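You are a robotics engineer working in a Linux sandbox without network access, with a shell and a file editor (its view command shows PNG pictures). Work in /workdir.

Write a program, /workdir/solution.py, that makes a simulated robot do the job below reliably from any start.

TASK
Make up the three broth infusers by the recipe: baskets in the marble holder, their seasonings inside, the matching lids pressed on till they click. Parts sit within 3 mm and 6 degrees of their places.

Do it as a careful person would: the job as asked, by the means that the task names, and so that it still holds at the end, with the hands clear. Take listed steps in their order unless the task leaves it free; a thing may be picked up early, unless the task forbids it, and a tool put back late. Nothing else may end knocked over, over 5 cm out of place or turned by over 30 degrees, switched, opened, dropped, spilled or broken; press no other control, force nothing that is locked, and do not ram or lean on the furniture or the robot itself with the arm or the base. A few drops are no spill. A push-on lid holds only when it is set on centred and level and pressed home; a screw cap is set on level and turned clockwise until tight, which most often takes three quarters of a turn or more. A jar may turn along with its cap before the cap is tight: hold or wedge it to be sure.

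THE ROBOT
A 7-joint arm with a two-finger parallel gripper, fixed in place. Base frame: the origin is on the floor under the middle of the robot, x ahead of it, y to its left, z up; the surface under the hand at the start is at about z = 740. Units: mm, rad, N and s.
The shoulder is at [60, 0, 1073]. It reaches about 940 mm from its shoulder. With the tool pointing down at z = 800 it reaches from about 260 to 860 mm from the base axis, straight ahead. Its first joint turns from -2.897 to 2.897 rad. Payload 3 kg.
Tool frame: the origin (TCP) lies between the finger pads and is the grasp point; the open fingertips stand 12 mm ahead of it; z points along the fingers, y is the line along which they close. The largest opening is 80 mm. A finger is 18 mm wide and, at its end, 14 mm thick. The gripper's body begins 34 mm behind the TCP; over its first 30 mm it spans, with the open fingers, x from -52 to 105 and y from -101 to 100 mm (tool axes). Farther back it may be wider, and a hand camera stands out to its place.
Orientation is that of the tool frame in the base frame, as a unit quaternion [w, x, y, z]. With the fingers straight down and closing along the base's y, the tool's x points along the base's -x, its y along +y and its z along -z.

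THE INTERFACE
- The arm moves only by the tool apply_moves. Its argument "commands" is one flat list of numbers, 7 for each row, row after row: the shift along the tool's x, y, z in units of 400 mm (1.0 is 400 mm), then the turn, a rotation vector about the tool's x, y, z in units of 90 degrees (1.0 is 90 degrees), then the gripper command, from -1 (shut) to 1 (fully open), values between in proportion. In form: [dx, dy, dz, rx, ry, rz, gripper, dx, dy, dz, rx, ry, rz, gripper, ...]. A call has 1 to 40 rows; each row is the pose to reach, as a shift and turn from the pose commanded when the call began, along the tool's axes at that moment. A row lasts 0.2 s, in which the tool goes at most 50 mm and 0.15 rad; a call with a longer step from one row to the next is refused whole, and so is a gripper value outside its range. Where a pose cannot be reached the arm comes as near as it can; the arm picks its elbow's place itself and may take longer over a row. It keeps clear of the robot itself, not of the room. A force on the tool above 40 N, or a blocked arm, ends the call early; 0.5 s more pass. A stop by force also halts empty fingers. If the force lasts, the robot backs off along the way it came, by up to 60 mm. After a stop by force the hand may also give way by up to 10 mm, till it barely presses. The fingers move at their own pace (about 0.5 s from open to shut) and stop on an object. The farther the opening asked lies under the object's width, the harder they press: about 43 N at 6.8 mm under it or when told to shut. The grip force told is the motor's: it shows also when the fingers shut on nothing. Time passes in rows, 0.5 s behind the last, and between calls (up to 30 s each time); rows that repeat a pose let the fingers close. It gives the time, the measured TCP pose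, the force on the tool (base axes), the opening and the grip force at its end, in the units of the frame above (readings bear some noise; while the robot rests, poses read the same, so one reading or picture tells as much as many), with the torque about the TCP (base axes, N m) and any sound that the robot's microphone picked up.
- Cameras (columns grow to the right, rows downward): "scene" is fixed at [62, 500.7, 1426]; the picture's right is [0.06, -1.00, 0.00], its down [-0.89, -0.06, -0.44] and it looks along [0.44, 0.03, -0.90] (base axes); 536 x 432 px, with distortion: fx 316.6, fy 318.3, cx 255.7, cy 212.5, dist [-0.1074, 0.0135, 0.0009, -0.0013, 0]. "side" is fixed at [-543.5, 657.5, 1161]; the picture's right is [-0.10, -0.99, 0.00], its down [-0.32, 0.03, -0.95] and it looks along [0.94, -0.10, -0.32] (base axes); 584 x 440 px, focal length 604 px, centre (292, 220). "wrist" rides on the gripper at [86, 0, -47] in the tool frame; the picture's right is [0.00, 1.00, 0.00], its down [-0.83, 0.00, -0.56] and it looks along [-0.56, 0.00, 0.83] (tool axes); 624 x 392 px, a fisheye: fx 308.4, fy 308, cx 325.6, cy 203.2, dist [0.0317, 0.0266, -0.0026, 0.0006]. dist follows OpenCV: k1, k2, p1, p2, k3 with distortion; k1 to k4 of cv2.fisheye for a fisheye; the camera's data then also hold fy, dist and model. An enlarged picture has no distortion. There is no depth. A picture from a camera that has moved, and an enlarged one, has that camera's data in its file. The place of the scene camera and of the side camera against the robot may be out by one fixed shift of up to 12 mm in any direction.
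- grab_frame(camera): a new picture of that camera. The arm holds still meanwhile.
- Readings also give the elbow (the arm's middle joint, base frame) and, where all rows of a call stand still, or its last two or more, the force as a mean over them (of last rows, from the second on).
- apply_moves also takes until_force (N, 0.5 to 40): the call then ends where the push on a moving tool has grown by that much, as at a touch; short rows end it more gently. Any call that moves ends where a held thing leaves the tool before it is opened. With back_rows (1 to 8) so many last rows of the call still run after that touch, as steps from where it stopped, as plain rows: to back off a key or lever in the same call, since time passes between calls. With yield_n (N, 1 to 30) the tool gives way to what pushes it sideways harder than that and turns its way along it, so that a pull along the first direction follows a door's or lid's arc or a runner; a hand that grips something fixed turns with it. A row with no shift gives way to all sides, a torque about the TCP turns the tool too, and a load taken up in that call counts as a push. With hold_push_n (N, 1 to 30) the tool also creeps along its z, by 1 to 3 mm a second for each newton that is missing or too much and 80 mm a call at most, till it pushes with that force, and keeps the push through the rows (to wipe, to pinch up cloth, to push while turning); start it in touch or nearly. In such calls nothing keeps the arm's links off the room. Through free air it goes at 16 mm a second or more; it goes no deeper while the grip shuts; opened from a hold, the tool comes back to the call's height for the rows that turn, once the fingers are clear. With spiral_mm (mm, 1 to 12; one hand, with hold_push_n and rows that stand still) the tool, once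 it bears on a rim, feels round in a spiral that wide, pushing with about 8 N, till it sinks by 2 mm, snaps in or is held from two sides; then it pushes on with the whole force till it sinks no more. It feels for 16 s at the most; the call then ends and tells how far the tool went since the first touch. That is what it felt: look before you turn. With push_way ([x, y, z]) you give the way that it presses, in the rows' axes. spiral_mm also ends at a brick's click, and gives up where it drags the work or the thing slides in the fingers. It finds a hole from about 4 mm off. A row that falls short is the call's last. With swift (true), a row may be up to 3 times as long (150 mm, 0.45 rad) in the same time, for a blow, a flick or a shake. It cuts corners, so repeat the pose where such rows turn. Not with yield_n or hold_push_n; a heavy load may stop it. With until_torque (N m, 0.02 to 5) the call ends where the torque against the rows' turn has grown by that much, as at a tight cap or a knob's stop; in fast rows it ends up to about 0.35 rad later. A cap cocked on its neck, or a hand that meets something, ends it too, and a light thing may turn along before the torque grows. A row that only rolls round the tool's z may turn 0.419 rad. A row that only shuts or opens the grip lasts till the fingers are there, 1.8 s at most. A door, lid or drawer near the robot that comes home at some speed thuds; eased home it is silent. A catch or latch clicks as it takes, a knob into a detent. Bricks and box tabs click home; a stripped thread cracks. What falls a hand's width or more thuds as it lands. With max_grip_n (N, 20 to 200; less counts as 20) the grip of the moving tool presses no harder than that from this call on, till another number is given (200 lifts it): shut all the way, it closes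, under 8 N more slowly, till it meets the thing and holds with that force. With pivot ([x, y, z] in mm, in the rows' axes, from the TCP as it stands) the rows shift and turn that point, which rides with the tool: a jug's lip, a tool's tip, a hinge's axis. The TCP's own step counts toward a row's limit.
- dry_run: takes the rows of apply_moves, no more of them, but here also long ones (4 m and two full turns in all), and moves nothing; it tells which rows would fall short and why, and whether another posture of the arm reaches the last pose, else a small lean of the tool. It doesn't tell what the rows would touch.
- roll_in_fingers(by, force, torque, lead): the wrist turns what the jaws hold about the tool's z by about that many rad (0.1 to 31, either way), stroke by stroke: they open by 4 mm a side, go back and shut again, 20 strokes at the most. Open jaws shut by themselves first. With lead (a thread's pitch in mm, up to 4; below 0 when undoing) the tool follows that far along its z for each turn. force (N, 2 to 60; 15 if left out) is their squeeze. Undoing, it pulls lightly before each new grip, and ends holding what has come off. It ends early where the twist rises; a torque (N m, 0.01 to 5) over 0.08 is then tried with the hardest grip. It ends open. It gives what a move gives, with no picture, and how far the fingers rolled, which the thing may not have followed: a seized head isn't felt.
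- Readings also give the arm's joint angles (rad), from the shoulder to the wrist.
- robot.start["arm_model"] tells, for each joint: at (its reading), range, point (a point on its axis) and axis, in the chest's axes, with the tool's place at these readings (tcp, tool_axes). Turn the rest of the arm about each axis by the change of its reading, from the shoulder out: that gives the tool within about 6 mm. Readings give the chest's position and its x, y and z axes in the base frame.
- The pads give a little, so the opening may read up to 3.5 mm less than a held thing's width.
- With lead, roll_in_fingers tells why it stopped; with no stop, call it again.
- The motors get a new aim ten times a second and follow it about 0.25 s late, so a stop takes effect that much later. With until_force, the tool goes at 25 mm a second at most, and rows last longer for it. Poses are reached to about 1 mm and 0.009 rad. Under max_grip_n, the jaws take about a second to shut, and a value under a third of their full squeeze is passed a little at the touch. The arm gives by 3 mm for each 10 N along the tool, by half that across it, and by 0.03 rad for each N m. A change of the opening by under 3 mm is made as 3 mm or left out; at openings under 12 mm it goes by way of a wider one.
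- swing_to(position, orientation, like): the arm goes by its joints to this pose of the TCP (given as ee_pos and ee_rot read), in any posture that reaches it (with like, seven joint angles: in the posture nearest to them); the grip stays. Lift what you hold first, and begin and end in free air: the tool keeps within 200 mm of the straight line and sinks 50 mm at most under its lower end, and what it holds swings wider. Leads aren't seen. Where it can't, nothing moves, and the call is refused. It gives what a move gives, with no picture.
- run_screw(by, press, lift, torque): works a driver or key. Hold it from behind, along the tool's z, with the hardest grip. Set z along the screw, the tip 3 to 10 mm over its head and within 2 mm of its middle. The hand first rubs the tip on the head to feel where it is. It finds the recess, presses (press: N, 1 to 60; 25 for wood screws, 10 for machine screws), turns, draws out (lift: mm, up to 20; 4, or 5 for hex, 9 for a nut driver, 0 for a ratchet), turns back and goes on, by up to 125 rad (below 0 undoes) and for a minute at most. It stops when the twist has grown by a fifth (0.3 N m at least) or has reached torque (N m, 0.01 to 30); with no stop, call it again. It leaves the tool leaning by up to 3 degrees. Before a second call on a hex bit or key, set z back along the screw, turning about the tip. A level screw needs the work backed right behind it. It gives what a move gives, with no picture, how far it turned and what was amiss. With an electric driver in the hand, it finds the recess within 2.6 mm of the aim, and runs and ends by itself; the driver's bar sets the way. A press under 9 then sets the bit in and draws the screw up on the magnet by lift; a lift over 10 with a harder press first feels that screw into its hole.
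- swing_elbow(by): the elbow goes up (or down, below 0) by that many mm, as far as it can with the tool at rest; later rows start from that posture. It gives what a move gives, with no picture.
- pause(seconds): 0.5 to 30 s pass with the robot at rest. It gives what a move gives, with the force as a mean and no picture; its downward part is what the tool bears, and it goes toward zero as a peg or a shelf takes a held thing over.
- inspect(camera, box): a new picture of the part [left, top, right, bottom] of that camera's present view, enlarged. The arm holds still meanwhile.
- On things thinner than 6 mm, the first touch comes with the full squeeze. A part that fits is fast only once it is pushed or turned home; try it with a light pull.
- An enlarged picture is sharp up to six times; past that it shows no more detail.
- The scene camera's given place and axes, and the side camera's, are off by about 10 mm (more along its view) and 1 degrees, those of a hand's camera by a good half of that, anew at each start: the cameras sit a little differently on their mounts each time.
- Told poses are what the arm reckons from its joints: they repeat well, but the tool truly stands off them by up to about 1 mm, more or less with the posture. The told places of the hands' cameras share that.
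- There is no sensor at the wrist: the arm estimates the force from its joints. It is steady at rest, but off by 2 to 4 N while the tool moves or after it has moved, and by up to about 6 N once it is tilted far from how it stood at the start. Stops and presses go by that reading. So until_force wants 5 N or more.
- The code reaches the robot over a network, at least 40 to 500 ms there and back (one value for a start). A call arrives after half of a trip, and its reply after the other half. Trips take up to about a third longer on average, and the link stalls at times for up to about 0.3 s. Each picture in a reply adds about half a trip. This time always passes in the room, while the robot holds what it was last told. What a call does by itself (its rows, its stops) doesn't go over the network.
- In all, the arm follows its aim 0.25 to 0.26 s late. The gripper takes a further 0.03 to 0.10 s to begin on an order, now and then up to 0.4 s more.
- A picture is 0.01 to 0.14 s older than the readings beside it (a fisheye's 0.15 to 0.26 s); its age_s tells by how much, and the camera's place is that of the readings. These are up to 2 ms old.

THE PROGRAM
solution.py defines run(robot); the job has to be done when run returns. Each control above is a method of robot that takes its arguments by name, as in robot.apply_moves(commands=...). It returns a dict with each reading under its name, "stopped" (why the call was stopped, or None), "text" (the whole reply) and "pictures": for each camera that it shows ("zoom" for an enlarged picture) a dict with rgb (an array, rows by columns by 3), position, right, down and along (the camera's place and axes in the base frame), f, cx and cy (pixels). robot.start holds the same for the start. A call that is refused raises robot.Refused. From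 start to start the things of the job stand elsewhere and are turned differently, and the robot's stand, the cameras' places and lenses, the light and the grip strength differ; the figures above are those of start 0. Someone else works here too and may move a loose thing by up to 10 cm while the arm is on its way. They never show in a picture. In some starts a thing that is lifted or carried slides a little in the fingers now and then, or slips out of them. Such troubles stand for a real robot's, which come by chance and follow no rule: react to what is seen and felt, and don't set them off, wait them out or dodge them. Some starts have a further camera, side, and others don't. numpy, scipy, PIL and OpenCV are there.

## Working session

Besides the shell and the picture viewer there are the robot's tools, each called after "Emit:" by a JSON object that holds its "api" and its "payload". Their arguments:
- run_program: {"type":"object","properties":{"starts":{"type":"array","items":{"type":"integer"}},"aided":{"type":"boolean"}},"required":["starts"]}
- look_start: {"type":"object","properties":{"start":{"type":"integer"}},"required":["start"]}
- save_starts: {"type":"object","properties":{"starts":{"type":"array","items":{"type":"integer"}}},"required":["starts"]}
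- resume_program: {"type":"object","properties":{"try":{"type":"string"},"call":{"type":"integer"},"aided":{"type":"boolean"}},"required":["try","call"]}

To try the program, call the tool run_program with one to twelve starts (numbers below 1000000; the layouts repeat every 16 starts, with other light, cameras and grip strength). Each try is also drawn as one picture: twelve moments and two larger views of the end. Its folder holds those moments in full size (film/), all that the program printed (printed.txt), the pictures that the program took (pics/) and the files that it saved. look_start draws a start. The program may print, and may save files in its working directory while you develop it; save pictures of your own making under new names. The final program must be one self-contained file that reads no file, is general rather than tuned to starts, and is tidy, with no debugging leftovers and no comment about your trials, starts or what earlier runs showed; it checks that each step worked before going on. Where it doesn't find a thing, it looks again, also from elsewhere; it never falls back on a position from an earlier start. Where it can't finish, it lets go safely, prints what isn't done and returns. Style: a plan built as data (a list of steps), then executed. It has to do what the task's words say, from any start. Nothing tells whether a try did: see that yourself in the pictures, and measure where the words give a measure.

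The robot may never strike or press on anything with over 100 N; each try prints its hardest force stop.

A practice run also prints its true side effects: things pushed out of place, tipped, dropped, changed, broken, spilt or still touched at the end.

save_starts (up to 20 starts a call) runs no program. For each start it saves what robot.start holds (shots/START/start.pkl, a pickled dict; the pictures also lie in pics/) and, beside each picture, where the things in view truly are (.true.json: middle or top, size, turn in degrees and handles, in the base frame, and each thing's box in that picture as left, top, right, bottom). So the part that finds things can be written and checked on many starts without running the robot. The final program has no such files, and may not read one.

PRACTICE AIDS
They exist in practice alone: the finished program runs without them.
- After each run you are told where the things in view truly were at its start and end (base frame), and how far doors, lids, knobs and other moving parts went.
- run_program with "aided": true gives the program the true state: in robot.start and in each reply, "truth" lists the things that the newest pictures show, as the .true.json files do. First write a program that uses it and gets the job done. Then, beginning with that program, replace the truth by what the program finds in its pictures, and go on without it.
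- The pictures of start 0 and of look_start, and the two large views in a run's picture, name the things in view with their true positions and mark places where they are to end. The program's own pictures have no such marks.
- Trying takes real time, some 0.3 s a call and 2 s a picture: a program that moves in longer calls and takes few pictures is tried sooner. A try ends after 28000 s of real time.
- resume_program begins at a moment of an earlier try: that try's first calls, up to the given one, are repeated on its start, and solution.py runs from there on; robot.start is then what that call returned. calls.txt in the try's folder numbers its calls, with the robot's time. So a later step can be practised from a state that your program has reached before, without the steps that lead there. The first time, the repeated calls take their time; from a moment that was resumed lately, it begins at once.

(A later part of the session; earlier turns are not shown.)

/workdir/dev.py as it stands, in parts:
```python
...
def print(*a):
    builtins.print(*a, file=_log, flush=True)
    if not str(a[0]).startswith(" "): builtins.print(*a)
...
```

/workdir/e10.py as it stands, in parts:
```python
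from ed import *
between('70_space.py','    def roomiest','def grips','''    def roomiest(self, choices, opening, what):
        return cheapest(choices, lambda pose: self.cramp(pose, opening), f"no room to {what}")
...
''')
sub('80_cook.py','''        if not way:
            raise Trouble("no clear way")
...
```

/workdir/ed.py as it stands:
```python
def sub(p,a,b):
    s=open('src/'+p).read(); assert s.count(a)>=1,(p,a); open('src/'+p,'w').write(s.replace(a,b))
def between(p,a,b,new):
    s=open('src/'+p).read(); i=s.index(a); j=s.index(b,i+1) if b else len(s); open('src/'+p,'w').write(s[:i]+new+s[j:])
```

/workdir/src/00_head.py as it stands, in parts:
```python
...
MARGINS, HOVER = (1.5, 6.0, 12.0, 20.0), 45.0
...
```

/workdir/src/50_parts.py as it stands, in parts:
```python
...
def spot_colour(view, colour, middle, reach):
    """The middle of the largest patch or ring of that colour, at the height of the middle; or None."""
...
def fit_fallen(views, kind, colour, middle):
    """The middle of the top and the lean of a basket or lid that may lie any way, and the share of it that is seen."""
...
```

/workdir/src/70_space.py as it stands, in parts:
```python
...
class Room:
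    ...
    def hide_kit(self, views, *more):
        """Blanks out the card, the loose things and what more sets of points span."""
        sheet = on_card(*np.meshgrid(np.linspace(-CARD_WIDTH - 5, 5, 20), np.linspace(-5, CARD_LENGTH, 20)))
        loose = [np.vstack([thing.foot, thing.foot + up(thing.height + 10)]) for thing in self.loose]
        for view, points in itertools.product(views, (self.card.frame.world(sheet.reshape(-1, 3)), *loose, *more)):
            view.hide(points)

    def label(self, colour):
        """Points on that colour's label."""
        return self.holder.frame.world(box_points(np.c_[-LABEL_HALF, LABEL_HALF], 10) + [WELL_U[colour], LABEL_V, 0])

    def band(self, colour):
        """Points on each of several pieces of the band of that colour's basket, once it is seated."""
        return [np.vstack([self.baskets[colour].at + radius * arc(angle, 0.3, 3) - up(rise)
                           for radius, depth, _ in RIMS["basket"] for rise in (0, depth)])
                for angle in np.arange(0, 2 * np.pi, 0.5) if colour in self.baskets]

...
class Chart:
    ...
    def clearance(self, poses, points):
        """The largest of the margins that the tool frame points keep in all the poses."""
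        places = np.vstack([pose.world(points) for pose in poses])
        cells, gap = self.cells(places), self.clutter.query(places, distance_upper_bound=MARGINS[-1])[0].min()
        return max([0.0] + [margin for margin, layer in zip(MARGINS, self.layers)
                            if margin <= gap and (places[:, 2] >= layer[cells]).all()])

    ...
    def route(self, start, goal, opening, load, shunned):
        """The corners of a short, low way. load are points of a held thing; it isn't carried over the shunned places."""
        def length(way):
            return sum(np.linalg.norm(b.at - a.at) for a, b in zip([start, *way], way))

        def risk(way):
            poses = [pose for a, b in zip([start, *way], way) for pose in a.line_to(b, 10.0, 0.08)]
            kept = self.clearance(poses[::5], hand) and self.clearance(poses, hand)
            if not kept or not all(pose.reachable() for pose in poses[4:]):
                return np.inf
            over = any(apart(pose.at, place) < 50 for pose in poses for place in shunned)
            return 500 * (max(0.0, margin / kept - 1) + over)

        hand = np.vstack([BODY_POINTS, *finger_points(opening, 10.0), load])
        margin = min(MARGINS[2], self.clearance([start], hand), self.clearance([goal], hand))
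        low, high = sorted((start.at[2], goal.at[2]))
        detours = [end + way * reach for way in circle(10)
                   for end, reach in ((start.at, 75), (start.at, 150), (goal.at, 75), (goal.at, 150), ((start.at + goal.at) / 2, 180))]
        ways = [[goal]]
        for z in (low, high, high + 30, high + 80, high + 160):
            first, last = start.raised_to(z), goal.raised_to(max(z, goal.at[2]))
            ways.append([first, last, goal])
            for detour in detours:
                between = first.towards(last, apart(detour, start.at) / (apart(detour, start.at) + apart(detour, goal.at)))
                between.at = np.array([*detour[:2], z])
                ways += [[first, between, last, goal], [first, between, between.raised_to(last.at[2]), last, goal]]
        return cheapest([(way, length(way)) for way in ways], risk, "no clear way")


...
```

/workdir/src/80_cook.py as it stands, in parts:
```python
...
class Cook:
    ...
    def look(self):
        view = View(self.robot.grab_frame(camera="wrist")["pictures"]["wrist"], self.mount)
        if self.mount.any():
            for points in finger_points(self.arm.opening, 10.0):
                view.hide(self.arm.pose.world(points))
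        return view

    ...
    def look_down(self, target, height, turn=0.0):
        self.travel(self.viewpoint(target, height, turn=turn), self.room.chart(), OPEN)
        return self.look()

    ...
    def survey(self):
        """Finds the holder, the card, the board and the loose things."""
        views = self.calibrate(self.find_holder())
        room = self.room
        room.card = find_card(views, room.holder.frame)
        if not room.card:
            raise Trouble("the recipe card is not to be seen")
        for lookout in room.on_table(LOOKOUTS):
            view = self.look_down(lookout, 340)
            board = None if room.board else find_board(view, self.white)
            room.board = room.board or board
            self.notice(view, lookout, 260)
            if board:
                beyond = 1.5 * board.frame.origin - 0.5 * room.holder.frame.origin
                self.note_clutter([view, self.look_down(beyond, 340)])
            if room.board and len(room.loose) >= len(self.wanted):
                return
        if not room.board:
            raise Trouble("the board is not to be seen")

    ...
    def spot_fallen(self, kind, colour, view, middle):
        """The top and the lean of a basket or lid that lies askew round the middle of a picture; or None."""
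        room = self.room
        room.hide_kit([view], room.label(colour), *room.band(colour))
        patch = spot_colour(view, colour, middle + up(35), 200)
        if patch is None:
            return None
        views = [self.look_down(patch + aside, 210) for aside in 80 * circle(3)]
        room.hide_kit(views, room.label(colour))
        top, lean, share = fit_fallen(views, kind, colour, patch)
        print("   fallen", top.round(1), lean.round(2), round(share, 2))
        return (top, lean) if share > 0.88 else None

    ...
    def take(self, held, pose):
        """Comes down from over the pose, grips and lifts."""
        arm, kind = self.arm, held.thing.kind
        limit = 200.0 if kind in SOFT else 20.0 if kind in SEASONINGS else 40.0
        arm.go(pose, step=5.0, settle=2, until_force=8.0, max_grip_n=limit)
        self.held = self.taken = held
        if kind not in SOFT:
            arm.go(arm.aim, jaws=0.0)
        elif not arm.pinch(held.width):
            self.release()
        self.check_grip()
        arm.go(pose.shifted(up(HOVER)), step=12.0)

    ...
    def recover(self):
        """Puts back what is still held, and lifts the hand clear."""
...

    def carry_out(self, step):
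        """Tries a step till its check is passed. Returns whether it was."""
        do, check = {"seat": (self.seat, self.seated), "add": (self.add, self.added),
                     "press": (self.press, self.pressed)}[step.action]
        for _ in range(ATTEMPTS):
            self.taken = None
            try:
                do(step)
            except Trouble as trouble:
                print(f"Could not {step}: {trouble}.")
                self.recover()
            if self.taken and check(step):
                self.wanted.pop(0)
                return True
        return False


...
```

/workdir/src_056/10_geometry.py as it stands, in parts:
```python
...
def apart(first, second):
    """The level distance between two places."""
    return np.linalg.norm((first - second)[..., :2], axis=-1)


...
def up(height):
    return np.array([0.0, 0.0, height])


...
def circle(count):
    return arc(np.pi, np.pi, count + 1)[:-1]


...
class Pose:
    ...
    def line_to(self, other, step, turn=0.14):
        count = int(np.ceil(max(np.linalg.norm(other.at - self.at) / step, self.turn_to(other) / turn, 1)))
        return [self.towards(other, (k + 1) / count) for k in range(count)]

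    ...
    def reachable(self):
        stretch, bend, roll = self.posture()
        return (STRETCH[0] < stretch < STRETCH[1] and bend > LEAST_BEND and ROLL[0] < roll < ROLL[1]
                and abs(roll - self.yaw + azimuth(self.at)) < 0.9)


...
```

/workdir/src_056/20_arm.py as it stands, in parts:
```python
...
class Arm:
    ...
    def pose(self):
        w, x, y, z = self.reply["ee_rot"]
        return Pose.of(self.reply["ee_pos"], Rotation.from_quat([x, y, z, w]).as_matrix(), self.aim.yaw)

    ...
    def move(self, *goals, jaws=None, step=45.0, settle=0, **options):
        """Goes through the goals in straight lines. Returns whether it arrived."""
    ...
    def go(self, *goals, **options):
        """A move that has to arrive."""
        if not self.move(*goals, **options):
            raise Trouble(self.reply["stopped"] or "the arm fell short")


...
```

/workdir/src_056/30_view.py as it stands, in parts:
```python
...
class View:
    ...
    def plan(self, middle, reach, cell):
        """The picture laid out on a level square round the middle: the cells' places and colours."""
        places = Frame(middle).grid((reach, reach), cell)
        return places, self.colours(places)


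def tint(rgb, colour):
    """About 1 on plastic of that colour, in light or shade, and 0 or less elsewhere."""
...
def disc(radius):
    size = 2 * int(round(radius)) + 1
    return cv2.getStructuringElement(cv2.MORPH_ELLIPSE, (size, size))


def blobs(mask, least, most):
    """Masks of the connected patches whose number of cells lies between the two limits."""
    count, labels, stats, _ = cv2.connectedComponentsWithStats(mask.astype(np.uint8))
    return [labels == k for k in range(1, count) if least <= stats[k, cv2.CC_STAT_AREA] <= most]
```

```bash
cd /workdir && cat src/20_arm.py src/50_parts.py && cat src/10_geometry.py
```

```text
# ---------------------------------------------------------------- the arm

class Trouble(Exception):
    """A step did not go as planned."""


class Arm:
    """Moves the tool through absolute poses and keeps the last readings."""

    def __init__(self, robot):
        self.robot = robot
        self.reply = robot.start
        self.jaws, self.clicks = OPEN, 0
        self.aim = Pose(np.zeros(3), azimuth(robot.start["ee_pos"]))
        self.aim = self.pose

    @property
    def pose(self):
        w, x, y, z = self.reply["ee_rot"]
        return Pose.of(self.reply["ee_pos"], Rotation.from_quat([x, y, z, w]).as_matrix(), self.aim.yaw)

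    @property
    def opening(self):
        return self.reply["opening"]

    def send(self, rows, pressing=False, **options):
        """One call. Returns whether it ran to its end. A pressing arm gives way, so its pose doesn't tell its aim."""
        axes, commands = self.aim.axes, []
        for row in rows:
            turn = Rotation.from_matrix(axes.T @ row.axes).as_rotvec()
            commands += [*((row.at - self.aim.at) @ axes / 400), *(turn / (np.pi / 2)), self.jaws / 40 - 1]
        self.reply = self.robot.apply_moves(commands=[float(value) for value in commands], **options)
        self.clicks += bool(re.search("heard.*(snap|click)", self.reply["text"]))
        arrived = not self.reply["stopped"] and "out of reach" not in self.reply["text"]
        self.aim = rows[-1] if pressing and arrived else self.pose
        return arrived

    def move(self, *goals, jaws=None, step=45.0, settle=0, **options):
        """Goes through the goals in straight lines. Returns whether it arrived."""
        self.jaws = self.jaws if jaws is None else float(np.clip(jaws, 0, OPEN))
        rows = [row for start, goal in zip((self.aim, *goals), goals) for row in start.line_to(goal, step)]
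        rows += rows[-1:] * settle
        while rows:
            count = next((k for k, row in enumerate(rows[:40]) if self.aim.turn_to(row) > 2.5), 40)
            if not self.send(rows[:count], **options):
                return False
            rows = rows[count:]
        return True

    def pinch(self, width):
        """Closes on soft food, a millimetre farther at each try, till it is just held. Returns whether it is.

        The jaws step by whole millimetres, by three at least, and bite if they end well over the opening asked.
        So they open between the tries, and are asked for a little more than the opening that they will reach."""
        stop = width - 0.3
        while stop > width - 6:
            stop, forces = self.opening - round(self.opening - stop), []
            for _ in range(2):
                self.go(self.aim, jaws=stop + 0.35)
                forces.append(self.reply["grasp_force"])
            if np.mean(forces) > 0.33:
                return True
            self.go(self.aim, jaws=stop + 4)
            stop -= 1
        return False

    def sink_to(self, goal, slack):
        """Lowers a held part to a touch; if that is over the goal by more than the slack, feels round for the way in."""
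        self.move(goal.shifted(up(-3)), step=3.0, until_force=8.0)
        if self.pose.at[2] > goal.at[2] + slack:
            self.move(self.aim, settle=1, hold_push_n=10.0, spiral_mm=4.0, push_way=(up(-1) @ self.aim.axes).tolist())

    def press_home(self, goal):
        """Sets a held part on and pushes harder by steps till it clicks, then eases off. Returns whether it clicked."""
        free, clicks = self.reply["wrist_force"][2], self.clicks
        self.sink_to(goal, 2.5)
        for _ in range(12):
            print("   lid dz", (self.pose.at - goal.at).round(1), round(self.reply["wrist_force"][2] - free))
            if self.clicks > clicks or self.reply["wrist_force"][2] - free > HARDEST_PUSH:
                break
            self.move(self.aim.shifted(up(-3)), step=1.5, pressing=True)
        self.move(self.aim.raised_to(self.pose.at[2]), step=4.0)
        return self.clicks > clicks

    def raise_elbow(self):
        """The elbow drifts sideways over many moves, which costs reach."""
        if abs(self.reply["joint angles"][2]) > 0.5:
            self.reply = self.robot.swing_elbow(by=200.0)

    def go(self, *goals, **options):
        """A move that has to arrive."""
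        if not self.move(*goals, **options):
            raise Trouble(self.reply["stopped"] or "the arm fell short")


def finger_points(opening, spacing=5.0):
    """Points on each box of each finger, in the tool frame."""
    return [(box_points(box, spacing) + [0, opening / 2, 0]) * [1, side, 1] for box in FINGER_BOXES for side in (1, -1)]


BODY_POINTS = np.vstack([box_points(box, 14.0 if box[2][1] > -100 else 30.0) for box in BODY_BOXES])


# ---------------------------------------------------------------- baskets and lids

def wall_outline(view, colour, top, axes, outward, radius, depth, side):
    """The silhouette of a round wall in the given directions from its axis."""
    edge = top + radius * outward
    facing = side * ((view.at - edge) * outward).sum(1) > 0
    return Outline(edge - depth * np.outer(facing, axes[:, 2]), side * outward, np.cross(axes[:, 2], outward), colour)


def rim_outlines(view, kind, colour, top, axes):
    """The silhouette of a basket's band or a lid's disc, given the middle of its top and its axes."""
    return [wall_outline(view, colour, top, axes, circle(60) @ axes.T, *wall) for wall in RIMS[kind]]


def search_reaches(view, place, play):
    pixel = np.linalg.norm(place - view.at) / view.lens[0, 0]
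    return [max(3.0, reach / pixel) for reach in (play, play / 2, play / 4, 1.0)]


def fit_rim(view, kind, colour, top, play):
    """The middle of an upright rim's top, from a guess that is off by up to play, and the share of it that is seen."""
    return fit(view, lambda top: rim_outlines(view, kind, colour, top, np.eye(3)),
               top, np.array([2 * play, 2 * play, 6.0]), search_reaches(view, top, play))


def fit_held(view, kind, colour, top, pose):
    """Like fit_rim for a part that may have slid and swung between the pads. Also gives its swing, a rotation vector."""
    across, hinge, along = pose.axes.T
    pivot = top + up(KNOB_HEIGHT - 2 if kind == "lid" else -RIMS["basket"][0][1] / 2)

    def placed(values):
        axes = rotation(values[3] * hinge)
        return pivot + values[:3] @ [across, hinge, along] + axes @ (top - pivot), axes

    def model(values):
        place, axes = placed(values)
        if kind == "basket":
            return rim_outlines(view, kind, colour, place, axes)
        near = wall_outline(view, colour, place, axes, arc(pose.yaw + np.pi, 1.8, 40) @ axes.T, *RIMS[kind][0])
        far = [wall_outline(view, colour, place + rise * axes[:, 2], axes, arc(pose.yaw, 6 / radius, 12) @ axes.T, radius, 0, 1)
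               for radius, rise in ((RIMS[kind][0][0], 0.0), (KNOB_WIDTH / 2, KNOB_HEIGHT))]
        return [near, max(far, key=lambda outline: view.project(outline.points)[:, 1].mean())]

    values, share = fit(view, model, np.zeros(4), np.array([4.0, 1.0, 4.0, 0.3]), search_reaches(view, top, 10.0))
    return placed(values)[0], values[3] * hinge, share


def spot_rims(view, kind, colour, middle, reach):
    """Likely places of a rim of that kind and colour, at the height of the middle, the best first."""
    places, colours = view.plan(middle - up(RIMS[kind][0][1] / 2), reach + 42, 1.5)
    coloured = np.clip(np.nan_to_num(tint(colours, colour)), 0, 0.8).astype(np.float32)
    radius = np.hypot(*np.mgrid[-42:42.1:1.5, -42:42.1:1.5])
    zones = {"basket": ((25, 30, 1), (0, 16, -1), (36, 42, -0.5)), "lid": ((0, 16, 0.5), (16, 28, 0.5), (33, 40, -1))}
    kernel = sum(weight * zone / zone.sum() for low, high, weight in zones[kind]
                 for zone in [(low <= radius) & (radius <= high)])
    score = cv2.filter2D(coloured, -1, kernel, borderType=cv2.BORDER_CONSTANT)
    peaks = (score == cv2.dilate(score, np.ones((21, 21)))) & (score > {"basket": 0.15, "lid": 0.45}[kind])
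    return [np.r_[place[:2], middle[2]] for place in places[peaks][np.argsort(-score[peaks])[:4]]]


def spot_colour(view, colour, middle, reach):
    """The middle of the largest patch or ring of that colour, at the height of the middle; or None."""
    places, colours = view.plan(middle, reach, 1.0)
    coloured = tint(cv2.GaussianBlur(colours, (0, 0), 1.0), colour) > 0.35
    groups = blobs(cv2.dilate(coloured.astype(np.uint8), disc(8)), 1000, 8000)
    patch = max((group & coloured for group in groups), key=np.sum, default=np.zeros(0))
    return (places[patch].min(0) + places[patch].max(0)) / 2 if patch.sum() > 80 else None


def painted(view, kind, top, axes, middle, reach):
    """The cells of 1 mm round the middle in which a basket or lid with that top and those axes shows its colour."""
    def solid(radius, *rises):
        points = top + np.vstack([radius * ring + rise * axes[:, 2] for rise in rises])
        hull = cv2.convexHull(np.int32(8 * ((view.level(points, middle[2]) - middle)[:, :2] + reach)))
        return cv2.fillConvexPoly(np.zeros((2 * reach + 1,) * 2, np.uint8), hull, 1, shift=3) > 0

    ring, (radius, depth, _) = circle(24) @ axes.T, RIMS[kind][0]
    shown = solid(radius, -depth, 0)
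    if kind == "lid":
        shown |= solid(KNOB_WIDTH / 2, 0, KNOB_HEIGHT)
    if (view.at - top) @ axes[:, 2] < -depth:
        return shown & ~solid(STEEL_RADIUS[kind], -RIM_HEIGHT[kind], -depth)
    for radius, depth, _ in RIMS[kind][1:]:
        shown &= ~(solid(radius, 0) & solid(radius, -depth))
    return shown


def fit_fallen(views, kind, colour, middle):
    """The middle of the top and the lean of a basket or lid that may lie any way, and the share of it that is seen."""
    def placed(values):
        return middle + values[:3], values[3:] * min(1.0, most / np.linalg.norm(values[3:]))

    def covered(values):
        top, lean = placed(values)
        axes = rotation([-lean[1], lean[0], 0])
        return np.concatenate([stain[painted(view, kind, top, axes, middle, 80)] for view, stain in zip(views, stains)])

    stains = [np.nan_to_num(np.clip(5 * tint(view.plan(middle, 80, 1.0)[1], colour) - 2, -0.25, 1)) for view in views]
    most = {"basket": 1.7, "lid": np.pi}[kind]
    bounds = [(-30, 30), (-30, 30), (TABLE - middle[2], TABLE + 95 - middle[2]), (-most, most), (-most, most)]
    best = min((differential_evolution(lambda values: -covered(values).sum(), bounds, popsize=8, tol=0.005, maxiter=80,
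                                       polish=False, seed=seed) for seed in range(8)), key=lambda result: result.fun)
    cells = covered(best.x)
    return *placed(best.x), (cells > 0).sum() / max(np.count_nonzero(cells), 500)


# ---------------------------------------------------------------- geometry

def unit(angle):
    return np.array([np.cos(angle), np.sin(angle)])


def wrap(angle):
    return (angle + np.pi) % (2 * np.pi) - np.pi


def azimuth(point):
    return np.arctan2(point[1] - SHOULDER[1], point[0] - SHOULDER[0])


def apart(first, second):
    """The level distance between two places."""
    return np.linalg.norm((first - second)[..., :2], axis=-1)


def rotation(vector):
    return cv2.Rodrigues(np.asarray(vector, float))[0]


def up(height):
    return np.array([0.0, 0.0, height])


def arc(middle, half, count):
    angles = middle + half * np.linspace(-1, 1, count)
    return np.stack([np.cos(angles), np.sin(angles), 0 * angles], 1)


def circle(count):
    return arc(np.pi, np.pi, count + 1)[:-1]


def box_points(ranges, spacing):
    """Points on the faces of a box."""
    sides = [np.linspace(low, high, int(np.ceil((high - low) / spacing)) + 1) for low, high in ranges]
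    points = np.stack(np.meshgrid(*sides), -1).reshape(-1, 3)
    return points[(points[:, :, None] == np.array(ranges)).any((1, 2))]


@dataclass
class Frame:
    """An upright frame: u runs to the right, v to the back, as seen from the robot."""
    origin: np.ndarray
    angle: float = 0.0

    def world(self, local):
        return np.asarray(local, float) @ rotation(up(self.angle)).T + self.origin

    def local(self, world):
        return (np.asarray(world, float) - self.origin) @ rotation(up(self.angle))

    def grid(self, half, cell):
        """The middles of square cells on the frame's level plane."""
        u, v = np.meshgrid(np.arange(-half[0], half[0] + 0.01, cell), np.arange(-half[1], half[1] + 0.01, cell))
        return self.world(np.stack([u, v, 0 * u], -1))


@dataclass
class Slab:
    """A rectangle on the level plane of a frame."""
    frame: Frame
    u: tuple
    v: tuple

    def covers(self, points, margin=0.0):
        u, v, _ = np.moveaxis(self.frame.local(points), -1, 0)
        return (self.u[0] - margin < u) & (u < self.u[1] + margin) & (self.v[0] - margin < v) & (v < self.v[1] + margin)


@dataclass
class Pose:
    """A tool pose. yaw is the heading from the camera to the fingers and is not wrapped;
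    lean is the level direction in which the fingers point, with the angle as its length."""
    at: np.ndarray
    yaw: float
    lean: np.ndarray = field(default_factory=lambda: np.zeros(2))

    @classmethod
    def of(cls, at, axes, near_yaw):
        level = axes[:2, 2]
        lean = level / max(np.linalg.norm(level), 1e-9) * np.arccos(np.clip(-axes[2, 2], -1, 1))
        upright = rotation([lean[1], -lean[0], 0]).T @ axes
        yaw = np.arctan2(-upright[1, 0], -upright[0, 0])
        return cls(np.array(at, float), near_yaw + wrap(yaw - near_yaw), lean)

    @classmethod
    def putting(cls, point, place, yaw, lean):
        """The pose that has a point of the tool frame at the place."""
        return cls(place - cls(np.zeros(3), yaw, lean).world(point), yaw, lean)

    @property
    def axes(self):
        return rotation([self.lean[1], -self.lean[0], 0]) @ rotation(up(self.yaw)) @ np.diag([-1.0, 1.0, -1.0])

    @property
    def tilt(self):
        """The lean away from the camera's side."""
        return self.lean @ unit(self.yaw)

    def world(self, local):
        return local @ self.axes.T + self.at

    def local(self, world):
        return (world - self.at) @ self.axes

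    def shifted(self, by):
        return Pose(self.at + by, self.yaw, self.lean)

    def raised_to(self, z):
        return self.shifted(up(z - self.at[2]))

    def towards(self, other, share):
        return Pose(self.at + share * (other.at - self.at), self.yaw + share * (other.yaw - self.yaw),
                    self.lean + share * (other.lean - self.lean))

    def turn_to(self, other):
        return abs(other.yaw - self.yaw) + np.linalg.norm(other.lean - self.lean)

    def line_to(self, other, step, turn=0.14):
        count = int(np.ceil(max(np.linalg.norm(other.at - self.at) / step, self.turn_to(other) / turn, 1)))
        return [self.towards(other, (k + 1) / count) for k in range(count)]

    def posture(self):
        """With the elbow up: the wrist's distance from the shoulder, its bend and the last joint's roll."""
        axes = self.axes
        finger = axes[:, 2]
        forearm = hub = self.at - WRIST_BACK * finger - SHOULDER
        for _ in range(4):
            aside = forearm - (forearm @ finger) * finger
            wrist = hub - WRIST_ASIDE * aside / np.linalg.norm(aside)
            stretch = np.linalg.norm(wrist)
            cosine = min(1.0, (stretch ** 2 + FOREARM ** 2 - UPPER_ARM ** 2) / (2 * stretch * FOREARM))
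            rise = np.arcsin(wrist[2] / stretch) - np.arccos(cosine) - FOREARM_KINK
            forearm = np.r_[np.cos(rise) * unit(np.arctan2(wrist[1], wrist[0])), np.sin(rise)]
        x, y, z = forearm @ axes
        upright_roll = self.yaw - azimuth(self.at)
        return stretch, np.arccos(z), upright_roll + wrap(np.arctan2(-y, -x) - upright_roll)

    def reachable(self):
        stretch, bend, roll = self.posture()
        return (STRETCH[0] < stretch < STRETCH[1] and bend > LEAST_BEND and ROLL[0] < roll < ROLL[1]
                and abs(roll - self.yaw + azimuth(self.at)) < 0.9)


def yaws(place, period, through=0.0):
    """The headings that the wrist may take at a place and that differ from the given one by whole periods."""
    low, high = (np.array(HEADINGS) + azimuth(place) - through) / period
    return through + period * np.arange(np.ceil(low), high)
```

```bash
cd /workdir && cat dev.py dv.py lg.sh fl.sh t48.py x7.py t53.py build.sh
```

```text
# ---------------------------------------------------------------- DEV ONLY
import pickle, time as _t, traceback
_send, _look, _run, _carry_out = Arm.send, Cook.look, run, Cook.carry_out
_log = open("log.txt", "w"); _n = [0]; _shots = []; _step = [""]
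import builtins
def print(*a):
    builtins.print(*a, file=_log, flush=True)
    if not str(a[0]).startswith(" "): builtins.print(*a)
def _dsend(self, rows, **o):
    ok = _send(self, rows, **o); r = self.reply; _n[0] += 1
    extra = [l for l in r["text"].split("\n") if any(w in l.lower() for w in ("sound", "click", "reach", "stop", "heard", "short", "thud"))]
    print(" ", _n[0], f"t{r['time']:.0f}", len(rows), o, f"j{self.jaws:.0f}", np.round(r["ee_pos"], 1), "err", np.round(r["ee_pos"] - rows[-1].at, 1), f"y{self.aim.yaw - azimuth(self.aim.at):.2f} l{np.linalg.norm(self.aim.lean):.2f} o{r['opening']:.1f} g{r['grasp_force']:.0f}", np.round(r["wrist_force"]), np.round(r["joint angles"], 1), *extra)
    return ok
def _dlook(self):
    v = _look(self); _n[0] += 1
    _shots.append(dict(n=_n[0], step=_step[0], pic=v.picture, mount=self.mount, white=self.white, pose=(self.arm.pose.at, self.arm.pose.yaw, self.arm.pose.lean), opening=self.arm.opening))
    print(" ", _n[0], "look", len(_shots) - 1)
    return v
def _dcarry(self, step):
    _step[0] = str(step); print("  ==", step, f"cpu {_t.process_time():.0f}")
    _state[0] = self
    return _carry_out(self, step)
_state = [None]
_elbow = Arm.raise_elbow
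def _delbow(self):
    r0 = self.reply; _elbow(self); r = self.reply
    if r is not r0:
        _n[0] += 1; print(" ", _n[0], "elbow", f"t{r['time']:.0f}", np.round(r["ee_pos"] - np.array(r0["ee_pos"]), 1), np.round(r0["elbow"]), np.round(r["elbow"]), np.round(r["joint angles"], 1), r["stopped"])
Arm.raise_elbow = _delbow
_notice = Cook.notice
def _dnotice(self, view, middle, reach):
    before = list(self.room.loose); seen = _notice(self, view, middle, reach); now = self.room.loose
    f = lambda t: f"{t.colour}{t.kind}@{t.at[0]:.0f},{t.at[1]:.0f},{t.at[2]:.0f}/{t.misfit:.1f}"
    same = lambda t, l: any(o.name == t.name and apart(o.at, t.at) < 5 for o in l)
    _shots[-1]["notice"] = (middle, reach)
    print("   notice +", *[f(t) for t in now if not same(t, before)], "| -", *[f(t) for t in before if not same(t, now)], "| =", *[f(t) for t in seen if t in now and same(t, before)], "| x", *[f(t) for t in seen if t not in now])
    return seen
Cook.notice = _dnotice
Arm.send, Cook.look, Cook.carry_out = _dsend, _dlook, _dcarry
def run(robot):
    try: _run(robot)
    finally:
        c = _state[0]; d = {}
        if c:
            f = lambda s: s and (s.frame.origin, s.frame.angle, s.u, s.v)
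            d = dict(holder=f(c.room.holder), card=f(c.room.card), board=f(c.room.board), clutter=c.room.clutter.data)
        for e in _shots: e["pic"] = {**e["pic"], "rgb": cv2.imencode(".png", e["pic"]["rgb"])[1]}
        pickle.dump(dict(shots=_shots, **d), open("log.pkl", "wb"))
import glob,json,pickle
for f in sorted(glob.glob('/workdir/src/*.py')): exec(compile(open(f).read(),f,'exec'))
from mz import mont
np.set_printoptions(precision=2,suppress=True,linewidth=170)
def loadpic(f):
    p=json.load(open(f[:-4]+'.json')); p={k:(np.array(v) if isinstance(v,list) else v) for k,v in p.items()}; p['rgb']=cv2.imread(f)[...,::-1].copy(); return p
def u8(c,g=1.0): return np.clip(np.nan_to_num(c)*g,0,255).astype('u1')[...,::-1].copy()
def truth(s): return json.load(open(f'/workdir/shots/{s%16}/pics/000_scene.true.json'))['things']
def loadrun(d):
    L=pickle.load(open(f'/workdir/runs/{d}/log.pkl','rb'))
    for e in L['shots']: e['pic']['rgb']=cv2.imdecode(e['pic']['rgb'],1)
    return L
def shotview(L,k,hide=True):
    e=L['shots'][k]; v=View(e['pic'],e['mount']); pose=Pose(*e['pose'])
    if hide and e['mount'].any():
        for p in finger_points(e['opening'],10.0): v.hide(pose.world(p))
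    return v,pose,e
def mkroom(L):
    S=lambda t: t and Slab(Frame(t[0],t[1]),t[2],t[3])
    r=Room(S(L['holder']).frame); r.card=S(L['card']); r.board=S(L['board']); r.clutter=cKDTree(L['clutter']); return r
def dots(im,px,col,z=2):
    for p in px: cv2.circle(im,(int(round((p[0]+.5)*z)),int(round((p[1]+.5)*z))),1,col,-1)
def big(v,z=2,g=1.3,raw=True): return cv2.resize(u8(v.picture['rgb'].astype('f4') if raw else v.rgb,g),None,fx=z,fy=z,interpolation=cv2.INTER_CUBIC)
def old_board_views():
    cal=pickle.load(open('/workdir/cal6.pkl','rb'))
    for s in (2,3,4,6,9,10):
        L={e['tag']:e for e in pickle.load(open(f'/workdir/runs/006_start{s}/log.pkl','rb'))}; m,o,a=cal[s]; H=Frame(o,a)
        V={t:View(e['pic'],m) for t,e in L.items() if 'dist' in e['pic']}
        for t,v in V.items():
            for P in finger_points(80): v.hide(Pose(*L[t]['aim']).world(P))
        w=np.median([np.nanmedian(V[t+'f'].colours(H.world([[[u,v,0] for u in (-132,-46,46,132) for v in range(-28,40,4)]])),(0,1)) for t in ('c0','c1','c2','c3','c4','c5')],0)
        for tag in ('bd','bn'): yield s,tag,V[tag],w,H
def garlic(s): return np.array([t['centre'] for t in truth(s) if 'clove' in t['name']][0])
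#!/bin/sh
# lg.sh RUN 'from' 'to' : condensed log
sed -n "/$2/,/$3/p" runs/$1/log.txt | sed -e 's/\] \[[-0-9. ]*\]\( stopped.*\| heard.*\|\)$/]\1/' -e "s/{'until_force': \([0-9]*\).0}/uf\1/" -e "s/{'max_grip_n': \([0-9]*\).0}/mg\1/" -e 's/ {} / /' -e 's/  */ /g' -e 's/; the commanded.*//' | cut -c1-150 | head -${4:-40}
#!/bin/sh
for r in "$@"; do echo "# $r"; grep -h "fallen\|^Could\|^Not\|^Stop\|^The" runs/$r/log.txt | cut -c1-120 | sed -e 's/Could not //' -e 's/ of the//' -e 's/infuser//' -e 's/; the commanded.*//' | uniq | head -${N:-24}; done
from dv import *
import sys
L=loadrun('056_start6'); room=mkroom(L)
th=Thing('basket','red',np.array([698.5,615.5,795]))
room.loose=[th,Thing('basket','yellow',np.array([581,429,795.])),Thing('lid','yellow',np.array([768,494,750.]))]
room.baskets['green']=Thing('basket','green',room.well('green'))
ch=room.chart(without=th)
print('card local',room.card.frame.local(th.at), 'r',apart(th.at,SHOULDER))
n=0
for p,cost in grips(th):
    st,b,roll=p.posture(); q=p.shifted(up(45))
    if st<722 and n%2==0:
        P=p.world(BODY_POINTS); gap=ch.clutter.query(P)[0]; k=gap.argmin(); hg=P[:,2]-ch.heights[ch.cells(P)]
        if abs(abs(p.yaw-azimuth(p.at))-np.pi)<0.7 or abs(p.yaw-azimuth(p.at))<0.3:
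            print(f"y{p.yaw-azimuth(p.at):.2f} t{p.tilt:.1f} st{st:.0f} b{b:.2f} roll{roll:.2f} reach{int(p.reachable())}{int(q.reachable())} b2 {q.posture()[1]:.2f} body{ch.clearance([p],BODY_POINTS)} gap{gap.min():.0f} h{hg.min():.0f} at{BODY_POINTS[hg.argmin()].round()} fing{ch.clearance([p],np.vstack(finger_points(th.jaws)))} c{cost:.1f}")
    n+=1
# ---- experiment: deliberate drops with recovery; no food
import os
_rng = np.random.default_rng(int.from_bytes(os.urandom(4), "little")); _r = _rng.uniform
PLAN = [s for s in PLAN if s.action != "add"]
_haul, _dropped = Cook.haul, set()
def _xhaul(c, goal, place):
    t = c.held.thing
    if t.name in _dropped: return _haul(c, goal, place)
    _dropped.add(t.name)
    if t.kind == 'basket' and _r() < 0.6: return _haul(c, goal, place)
    u0 = WELL_U[t.colour]; p = _r()
    if t.kind == "basket":
        u, v = (141 + _r(3, 22), _r(-50, 0)) if p < 0.25 and t.colour == "green" else (u0 + _r(-20, 50), -73 - _r(0, 22)) if p < 0.6 else [u0, 0] + _r(6, 26) * unit(_r(-2, 0))
        foot = 786
    else:
        u, v = (u0 + _r(-20, 50), -73 - _r(-5, 22)) if p < 0.5 else [u0, 0] + _r(5, 40) * unit(_r(-2.5, -0.5))
        foot = 843 if p < 0.5 else 828
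    spot = c.room.holder.frame.world([u, v, foot + RIM_HEIGHT[t.kind] - HOLDER_TOP])
    _haul(c, c.held.pose_for(spot, c.yaw_for(spot)), spot)
    c.arm.move(c.arm.aim, jaws=OPEN, settle=3); c.arm.move(c.arm.aim, jaws=0.0)
    raise Trouble(f"dropped at {u:.0f},{v:.0f}")
Cook.haul = _xhaul
from dv import *
import sys
ims=[]
for a in sys.argv[1:]:
    run,k,col=a.split(':'); L=loadrun(run); r=mkroom(L); v,p,e=shotview(L,int(k)); mid=e['notice'][0]
    r.baskets[col]=Thing('basket',col,r.well(col)); r.hide_kit([v],r.label(col),*r.band(col))
    m=spot_colour(v,col,mid+up(35),200); print(a,m)
    P,C=v.plan(mid+up(35),200,1.0); im=u8(C,1.3); im[tint(cv2.GaussianBlur(C,(0,0),1.0),col)>0.35]=(255,0,255); ims.append(im)
mont(ims,'v/a.png',3,400,400)
#!/bin/sh
cd /workdir
if [ "$1" = final ]; then cat src/*.py > solution.py; else cat src/*.py dev.py $1 > solution.py; fi
python -m py_compile solution.py
```

```bash
cd /workdir && grep -n "Could not\|goes down" runs/059_start1/log.txt; sed -n '/^  5[2-9] /p;/^  6[0-9] /p' runs/059_start1/log.txt | cut -c1-200; cat ed.py
```

```text
57:Could not seat the basket of the red infuser: stopped in row 4: the held thing left the tool; the commanded pose is now the measured one.
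75:Could not seat the basket of the red infuser: no clear way.
77:The basket goes down where it is: no clear way.
140:Could not press the lid of the green infuser: dropped at 87,-15.
199:Could not press the lid of the red infuser: dropped at 12,-16.
260:Could not press the lid of the yellow infuser: dropped at -83,-71.
  52 t112 10 {} j80 [ 834.7  -43.  1024.3] err [-0.1 -0.8 -0.3] y2.70 l0.55 o79.8 g0 [-1.  2. -0.] [-0.   0.5 -0.   1.6 -0.4  0.6 -2.4]
  53 look 17
  54 t118 18 {} j76 [897.2 -65.7 856.7] err [-0.  -0.9  0.9] y0.69 l0.31 o75.9 g0 [-1.  2. -2.] [-0.   1.1 -0.1  1.   0.3  0.8 -0.8]
  55 t120 5 {} j76 [903.2 -66.4 836.4] err [-1.   0.8 -0.7] y0.47 l0.30 o75.9 g0 [-1.  2. -1.] [-0.1  1.2 -0.1  0.8  0.3  0.9 -0.6]
  56 look 18
  57 t122 4 {} j76 [904.5 -67.6 836.8] err [ 1.1 -0.4 -0.3] y0.47 l0.30 o75.9 g0 [-2.  2. -1.] [-0.1  1.2 -0.1  0.8  0.3  0.9 -0.6]
  58 t125 11 {'until_force': 8.0, 'max_grip_n': 40.0} j76 [903.1 -67.3 791.9] err [-0.3 -0.1 -0.2] y0.47 l0.30 o75.9 g0 [-2.  2. -0.] [-0.1  1.3 -0.1  0.7  0.3  0.9 -0.6]
  59 t127 1 {} j0 [903.2 -67.3 792.1] err [0.1 0.  0.2] y0.47 l0.30 o57.1 g40 [-1.  2. -0.] [-0.1  1.3 -0.1  0.7  0.3  0.9 -0.6]
  60 t128 4 {} j0 [903.2 -67.1 836.6] err [-0.2  0.1 -0.5] y0.47 l0.30 o57.1 g40 [-2.  2. -3.] [-0.1  1.2 -0.1  0.8  0.3  0.9 -0.6]
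  61 t131 2 {} j0 [903.4 -67.3 857.3] err [ 0.2 -0.2  0.7] y0.47 l0.30 o57.1 g40 [-2.  2. -2.] [-0.1  1.2 -0.1  0.8  0.3  0.9 -0.6]
  62 t137 14 {'until_force': 6.0} j0 [903.3 -67.5 792. ] err [-0.1 -0.2  1.9] y0.47 l0.30 o57.1 g40 [0. 2. 1.] [-0.1  1.3 -0.1  0.7  0.3  0.9 -0.6]
  63 t138 2 {} j71 [903.7 -66.4 789.8] err [ 0.4  1.1 -2.2] y0.47 l0.30 o70.3 g0 [-2.  2. -1.] [-0.1  1.4 -0.1  0.7  0.3  0.9 -0.6]
  64 t139 3 {} j71 [902.9 -67.2 834.5] err [-0.8 -0.8 -0.3] y0.47 l0.30 o70.3 g0 [-1.  2. -2.] [-0.1  1.2 -0.1  0.8  0.3  0.9 -0.6]
  65 t140 1 {} j71 [903.  -67.2 840.6] err [0.1 0.  0.6] y0.47 l0.30 o70.3 g0 [-2.  3. -2.] [-0.1  1.2 -0.1  0.8  0.3  0.9 -0.6]
  66 t145 18 {} j80 [683.2 130.5 879.1] err [1.  0.7 0.3] y2.33 l0.35 o80.1 g0 [-1.  1. -0.] [ 0.3  0.4 -0.1  2.1 -0.5  0.4 -1.9]
  67 t146 4 {} j80 [669.9 140.4 880.9] err [-0.  -0.3 -0. ] y2.42 l0.35 o80.1 g0 [-1.  2. -2.] [ 0.3  0.4 -0.1  2.1 -0.5  0.4 -1.9]
  68 look 19
  69 t149 10 {} j80 [ 861.   -45.  1023.8] err [ 0.2 -0.3 -0.8] y2.70 l0.55 o80.1 g0 [-1.  2. -1.] [ 0.   0.6 -0.1  1.4 -0.4  0.6 -2.4]
def sub(p,a,b):
    s=open('src/'+p).read(); assert s.count(a)>=1,(p,a); open('src/'+p,'w').write(s.replace(a,b))
def between(p,a,b,new):
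    s=open('src/'+p).read(); i=s.index(a); j=s.index(b,i+1) if b else len(s); open('src/'+p,'w').write(s[:i]+new+s[j:])
```

```bash
cd /workdir && cat > e1.py <<'EOF'
from ed import *
sub('80_cook.py','''        arm.go(pose, step=5.0, settle=2, until_force=8.0, max_grip_n=limit)
''','''        arm.go(pose, slack=3.0, step=5.0, settle=2, until_force=8.0, max_grip_n=limit)
''')
sub('20_arm.py','''    def go(self, *goals, **options):
        """A move that has to arrive."""
        if not self.move(*goals, **options):
''','''    def go(self, *goals, slack=0.0, **options):
        """A move that has to arrive, or be stopped no farther from its end than the slack."""
        if not self.move(*goals, **options) and np.linalg.norm(self.pose.at - goals[-1].at) > slack:
''')
sub('70_space.py','''            poses = [pose for a, b in zip([start, *way], way) for pose in a.line_to(b, 10.0, 0.08)]
            kept = self.clearance(poses[::5], hand) and self.clearance(poses, hand)
            if not kept or not all(pose.reachable() for pose in poses[4:]):
                return np.inf
''','''            poses = [pose for a, b in zip([start, *way], way) for pose in a.line_to(b, 10.0, 0.08)]
            if not at_start:
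                poses = [pose for pose in poses if np.linalg.norm(pose.at - start.at) > 25] or poses
            kept = self.clearance(poses[::5], hand) and self.clearance(poses, hand)
            if not kept or not all(pose.reachable() for pose in poses[4:]):
                return np.inf
''')
sub('70_space.py','''        margin = min(MARGINS[2], self.clearance([start], hand), self.clearance([goal], hand))
''','''        at_start = self.clearance([start], hand)
        margin = min(MARGINS[2], at_start or MARGINS[1], self.clearance([goal], hand))
''')
sub('70_space.py','''for z in (low, high, high + 30, high + 80, high + 160):''','''for z in (low, *(high + np.array([0, 20, 40, 60, 80, 120, 160]))):''')
sub('80_cook.py','''        patch = spot_colour(view, colour, middle + up(35), 200)
        if patch is None:
            return None
''','''        patch = spot_colour(view, colour, middle + up(35), 200)
        if patch is None and apart(middle, label.mean(0)) < 60:
            patch = label.mean(0) + up(20)
        if patch is None:
            return None
''')
sub('80_cook.py','''        room = self.room
        room.hide_kit([view], room.label(colour), *room.band(colour))
''','''        room, label = self.room, self.room.label(colour)
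        room.hide_kit([view], label, *room.band(colour))
''')
sub('80_cook.py','''        room.hide_kit(views, room.label(colour))
''','''        room.hide_kit(views, label)
''')
sub('80_cook.py','''                self.recover()
            if self.taken and check(step):
                self.wanted.pop(0)
                return True
        return False
''','''                self.recover()
            if self.taken and self.passes(check, step):
                self.wanted.pop(0)
                return True
        return False
''')
sub('80_cook.py','''    def carry_out(self, step):
''','''    def passes(self, check, step):
        """The outcome of a check, which gets a second try if the hand is held up on its way to look."""
        with suppress(Trouble):
            return check(step)
        self.recover()
        return check(step)

    def carry_out(self, step):
''')
EOF
python e1.py && ./build.sh && grep -n "dropped\|fallen" runs/059_start5/log.txt | head -20; cat runs/059_start5/calls.txt | sed -n '1,3p'
```

```text
77:Could not seat the basket of the yellow infuser: dropped at -76,-9.
93:   fallen [370.3 645.8 813.3] [ 0.01 -0.24] 0.99
132:Could not press the lid of the green infuser: dropped at 103,-88.
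176:Could not press the lid of the red infuser: dropped at -1,-23.
195:   fallen [232.2 722.3 756.5] [ 0.9  -1.59] 0.47
217:   fallen [232.6 721.4 755.7] [ 0.89 -1.55] 0.47
231:   fallen [226.3 712.4 757.6] [ 1.69 -0.09] 0.38
249:   fallen [226.1 711.5 756.7] [ 1.75 -0.04] 0.39
262:   fallen [226.4 712.2 758.5] [ 1.72 -0.14] 0.38
284:   fallen [232.4 722.  755.2] [ 0.94 -1.53] 0.47
297:   fallen [226.4 712.3 757.5] [ 1.67 -0.1 ] 0.39
315:   fallen [250.5 711.4 756.9] [-1.81 -0.  ] 0.47
328:   fallen [232.4 722.1 757.3] [ 0.91 -1.58] 0.47
350:   fallen [226.6 712.  755.8] [ 1.69 -0.11] 0.38
363:   fallen [226.6 711.9 754.8] [ 1.68 -0.02] 0.39
381:   fallen [231.9 722.2 756.4] [ 0.93 -1.61] 0.46
394:   fallen [232.7 722.3 756.1] [ 0.91 -1.57] 0.47
422:   fallen [226.8 712.4 755.6] [ 1.68 -0.07] 0.39
1 3.3 s apply_moves
2 3.5 s grab_frame
3 9.6 s apply_moves
```

```bash
cd /workdir && cat > e2.py <<'EOF'
from ed import *
between('50_parts.py','def spot_colour','def painted','''def spot_colour(view, colour, middle, reach):
    """The middles of the patches and rings of that colour, at the height of the middle, the largest first."""
    places, colours = view.plan(middle, reach, 1.0)
    coloured = tint(cv2.GaussianBlur(colours, (0, 0), 1.0), colour) > 0.35
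    patches = [places[group & coloured] for group in blobs(cv2.dilate(coloured.astype(np.uint8), disc(8)), 1000, 8000)]
    return [(patch.min(0) + patch.max(0)) / 2 for patch in sorted(patches, key=len, reverse=True) if len(patch) > 80]


''')
between('80_cook.py','    def spot_fallen','    def locate','''    def spot_fallen(self, kind, colour, view, middle):
        """The top and the lean of a basket or lid that lies askew round the middle of a picture; or None.
        It doesn't show against the label of its colour, so that is looked at from the side."""
        room, label = self.room, self.room.label(colour)
        room.hide_kit([view], label, *room.band(colour))
        patches = spot_colour(view, colour, middle + up(35), 200)[:2]
        if apart(middle, label.mean(0)) < 60:
            patches.append(label.mean(0) + up(20))
        for patch in patches:
            views = [self.look_down(patch + aside, 210) for aside in 80 * circle(3)]
            room.hide_kit(views, label)
            top, lean, share = fit_fallen(views, kind, colour, patch)
            print("   fallen", top.round(1), lean.round(2), round(share, 2))
            if share > 0.88:
                return top, lean
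        return None

''')
EOF
python e2.py && ./build.sh && cat src/30_view.py | sed -n '60,95p'
```

```text
        lead = 3.2 * (np.minimum(0.85 * r, 1.15 * g) - b)
    else:
        lead = 4.0 * (g - 1.15 * np.maximum(r, 0.8 * b))
    return lead / (r + g + b + 20)


def shades(colours, white):
    logs = np.log((colours + 4) / (white + 4))
    return np.stack([logs[..., 0] - logs[..., 1], logs[..., 2] - logs[..., 1], logs.mean(-1)], -1)


def classify(colours, white):
    """For each cell the name of the seasoning or ground with the nearest shade; "" for none."""
    known = {**{kind: shade for kind, (_, _, shade) in SEASONINGS.items()}, **GROUNDS}
    seen = shades(colours, white)
    spreads = [[*[0.05 + 0.2 * np.hypot(*shade[:2])] * 2, 0.45] for shade in known.values()]
    misses = np.stack([(((seen - shade) / spread) ** 2).sum(-1) for shade, spread in zip(known.values(), spreads)])
    return np.where(misses.min(0) < 9, np.array(list(known))[np.nan_to_num(misses).argmin(0)], "")


def disc(radius):
    size = 2 * int(round(radius)) + 1
    return cv2.getStructuringElement(cv2.MORPH_ELLIPSE, (size, size))


def blobs(mask, least, most):
    """Masks of the connected patches whose number of cells lies between the two limits."""
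    count, labels, stats, _ = cv2.connectedComponentsWithStats(mask.astype(np.uint8))
    return [labels == k for k in range(1, count) if least <= stats[k, cv2.CC_STAT_AREA] <= most]
```

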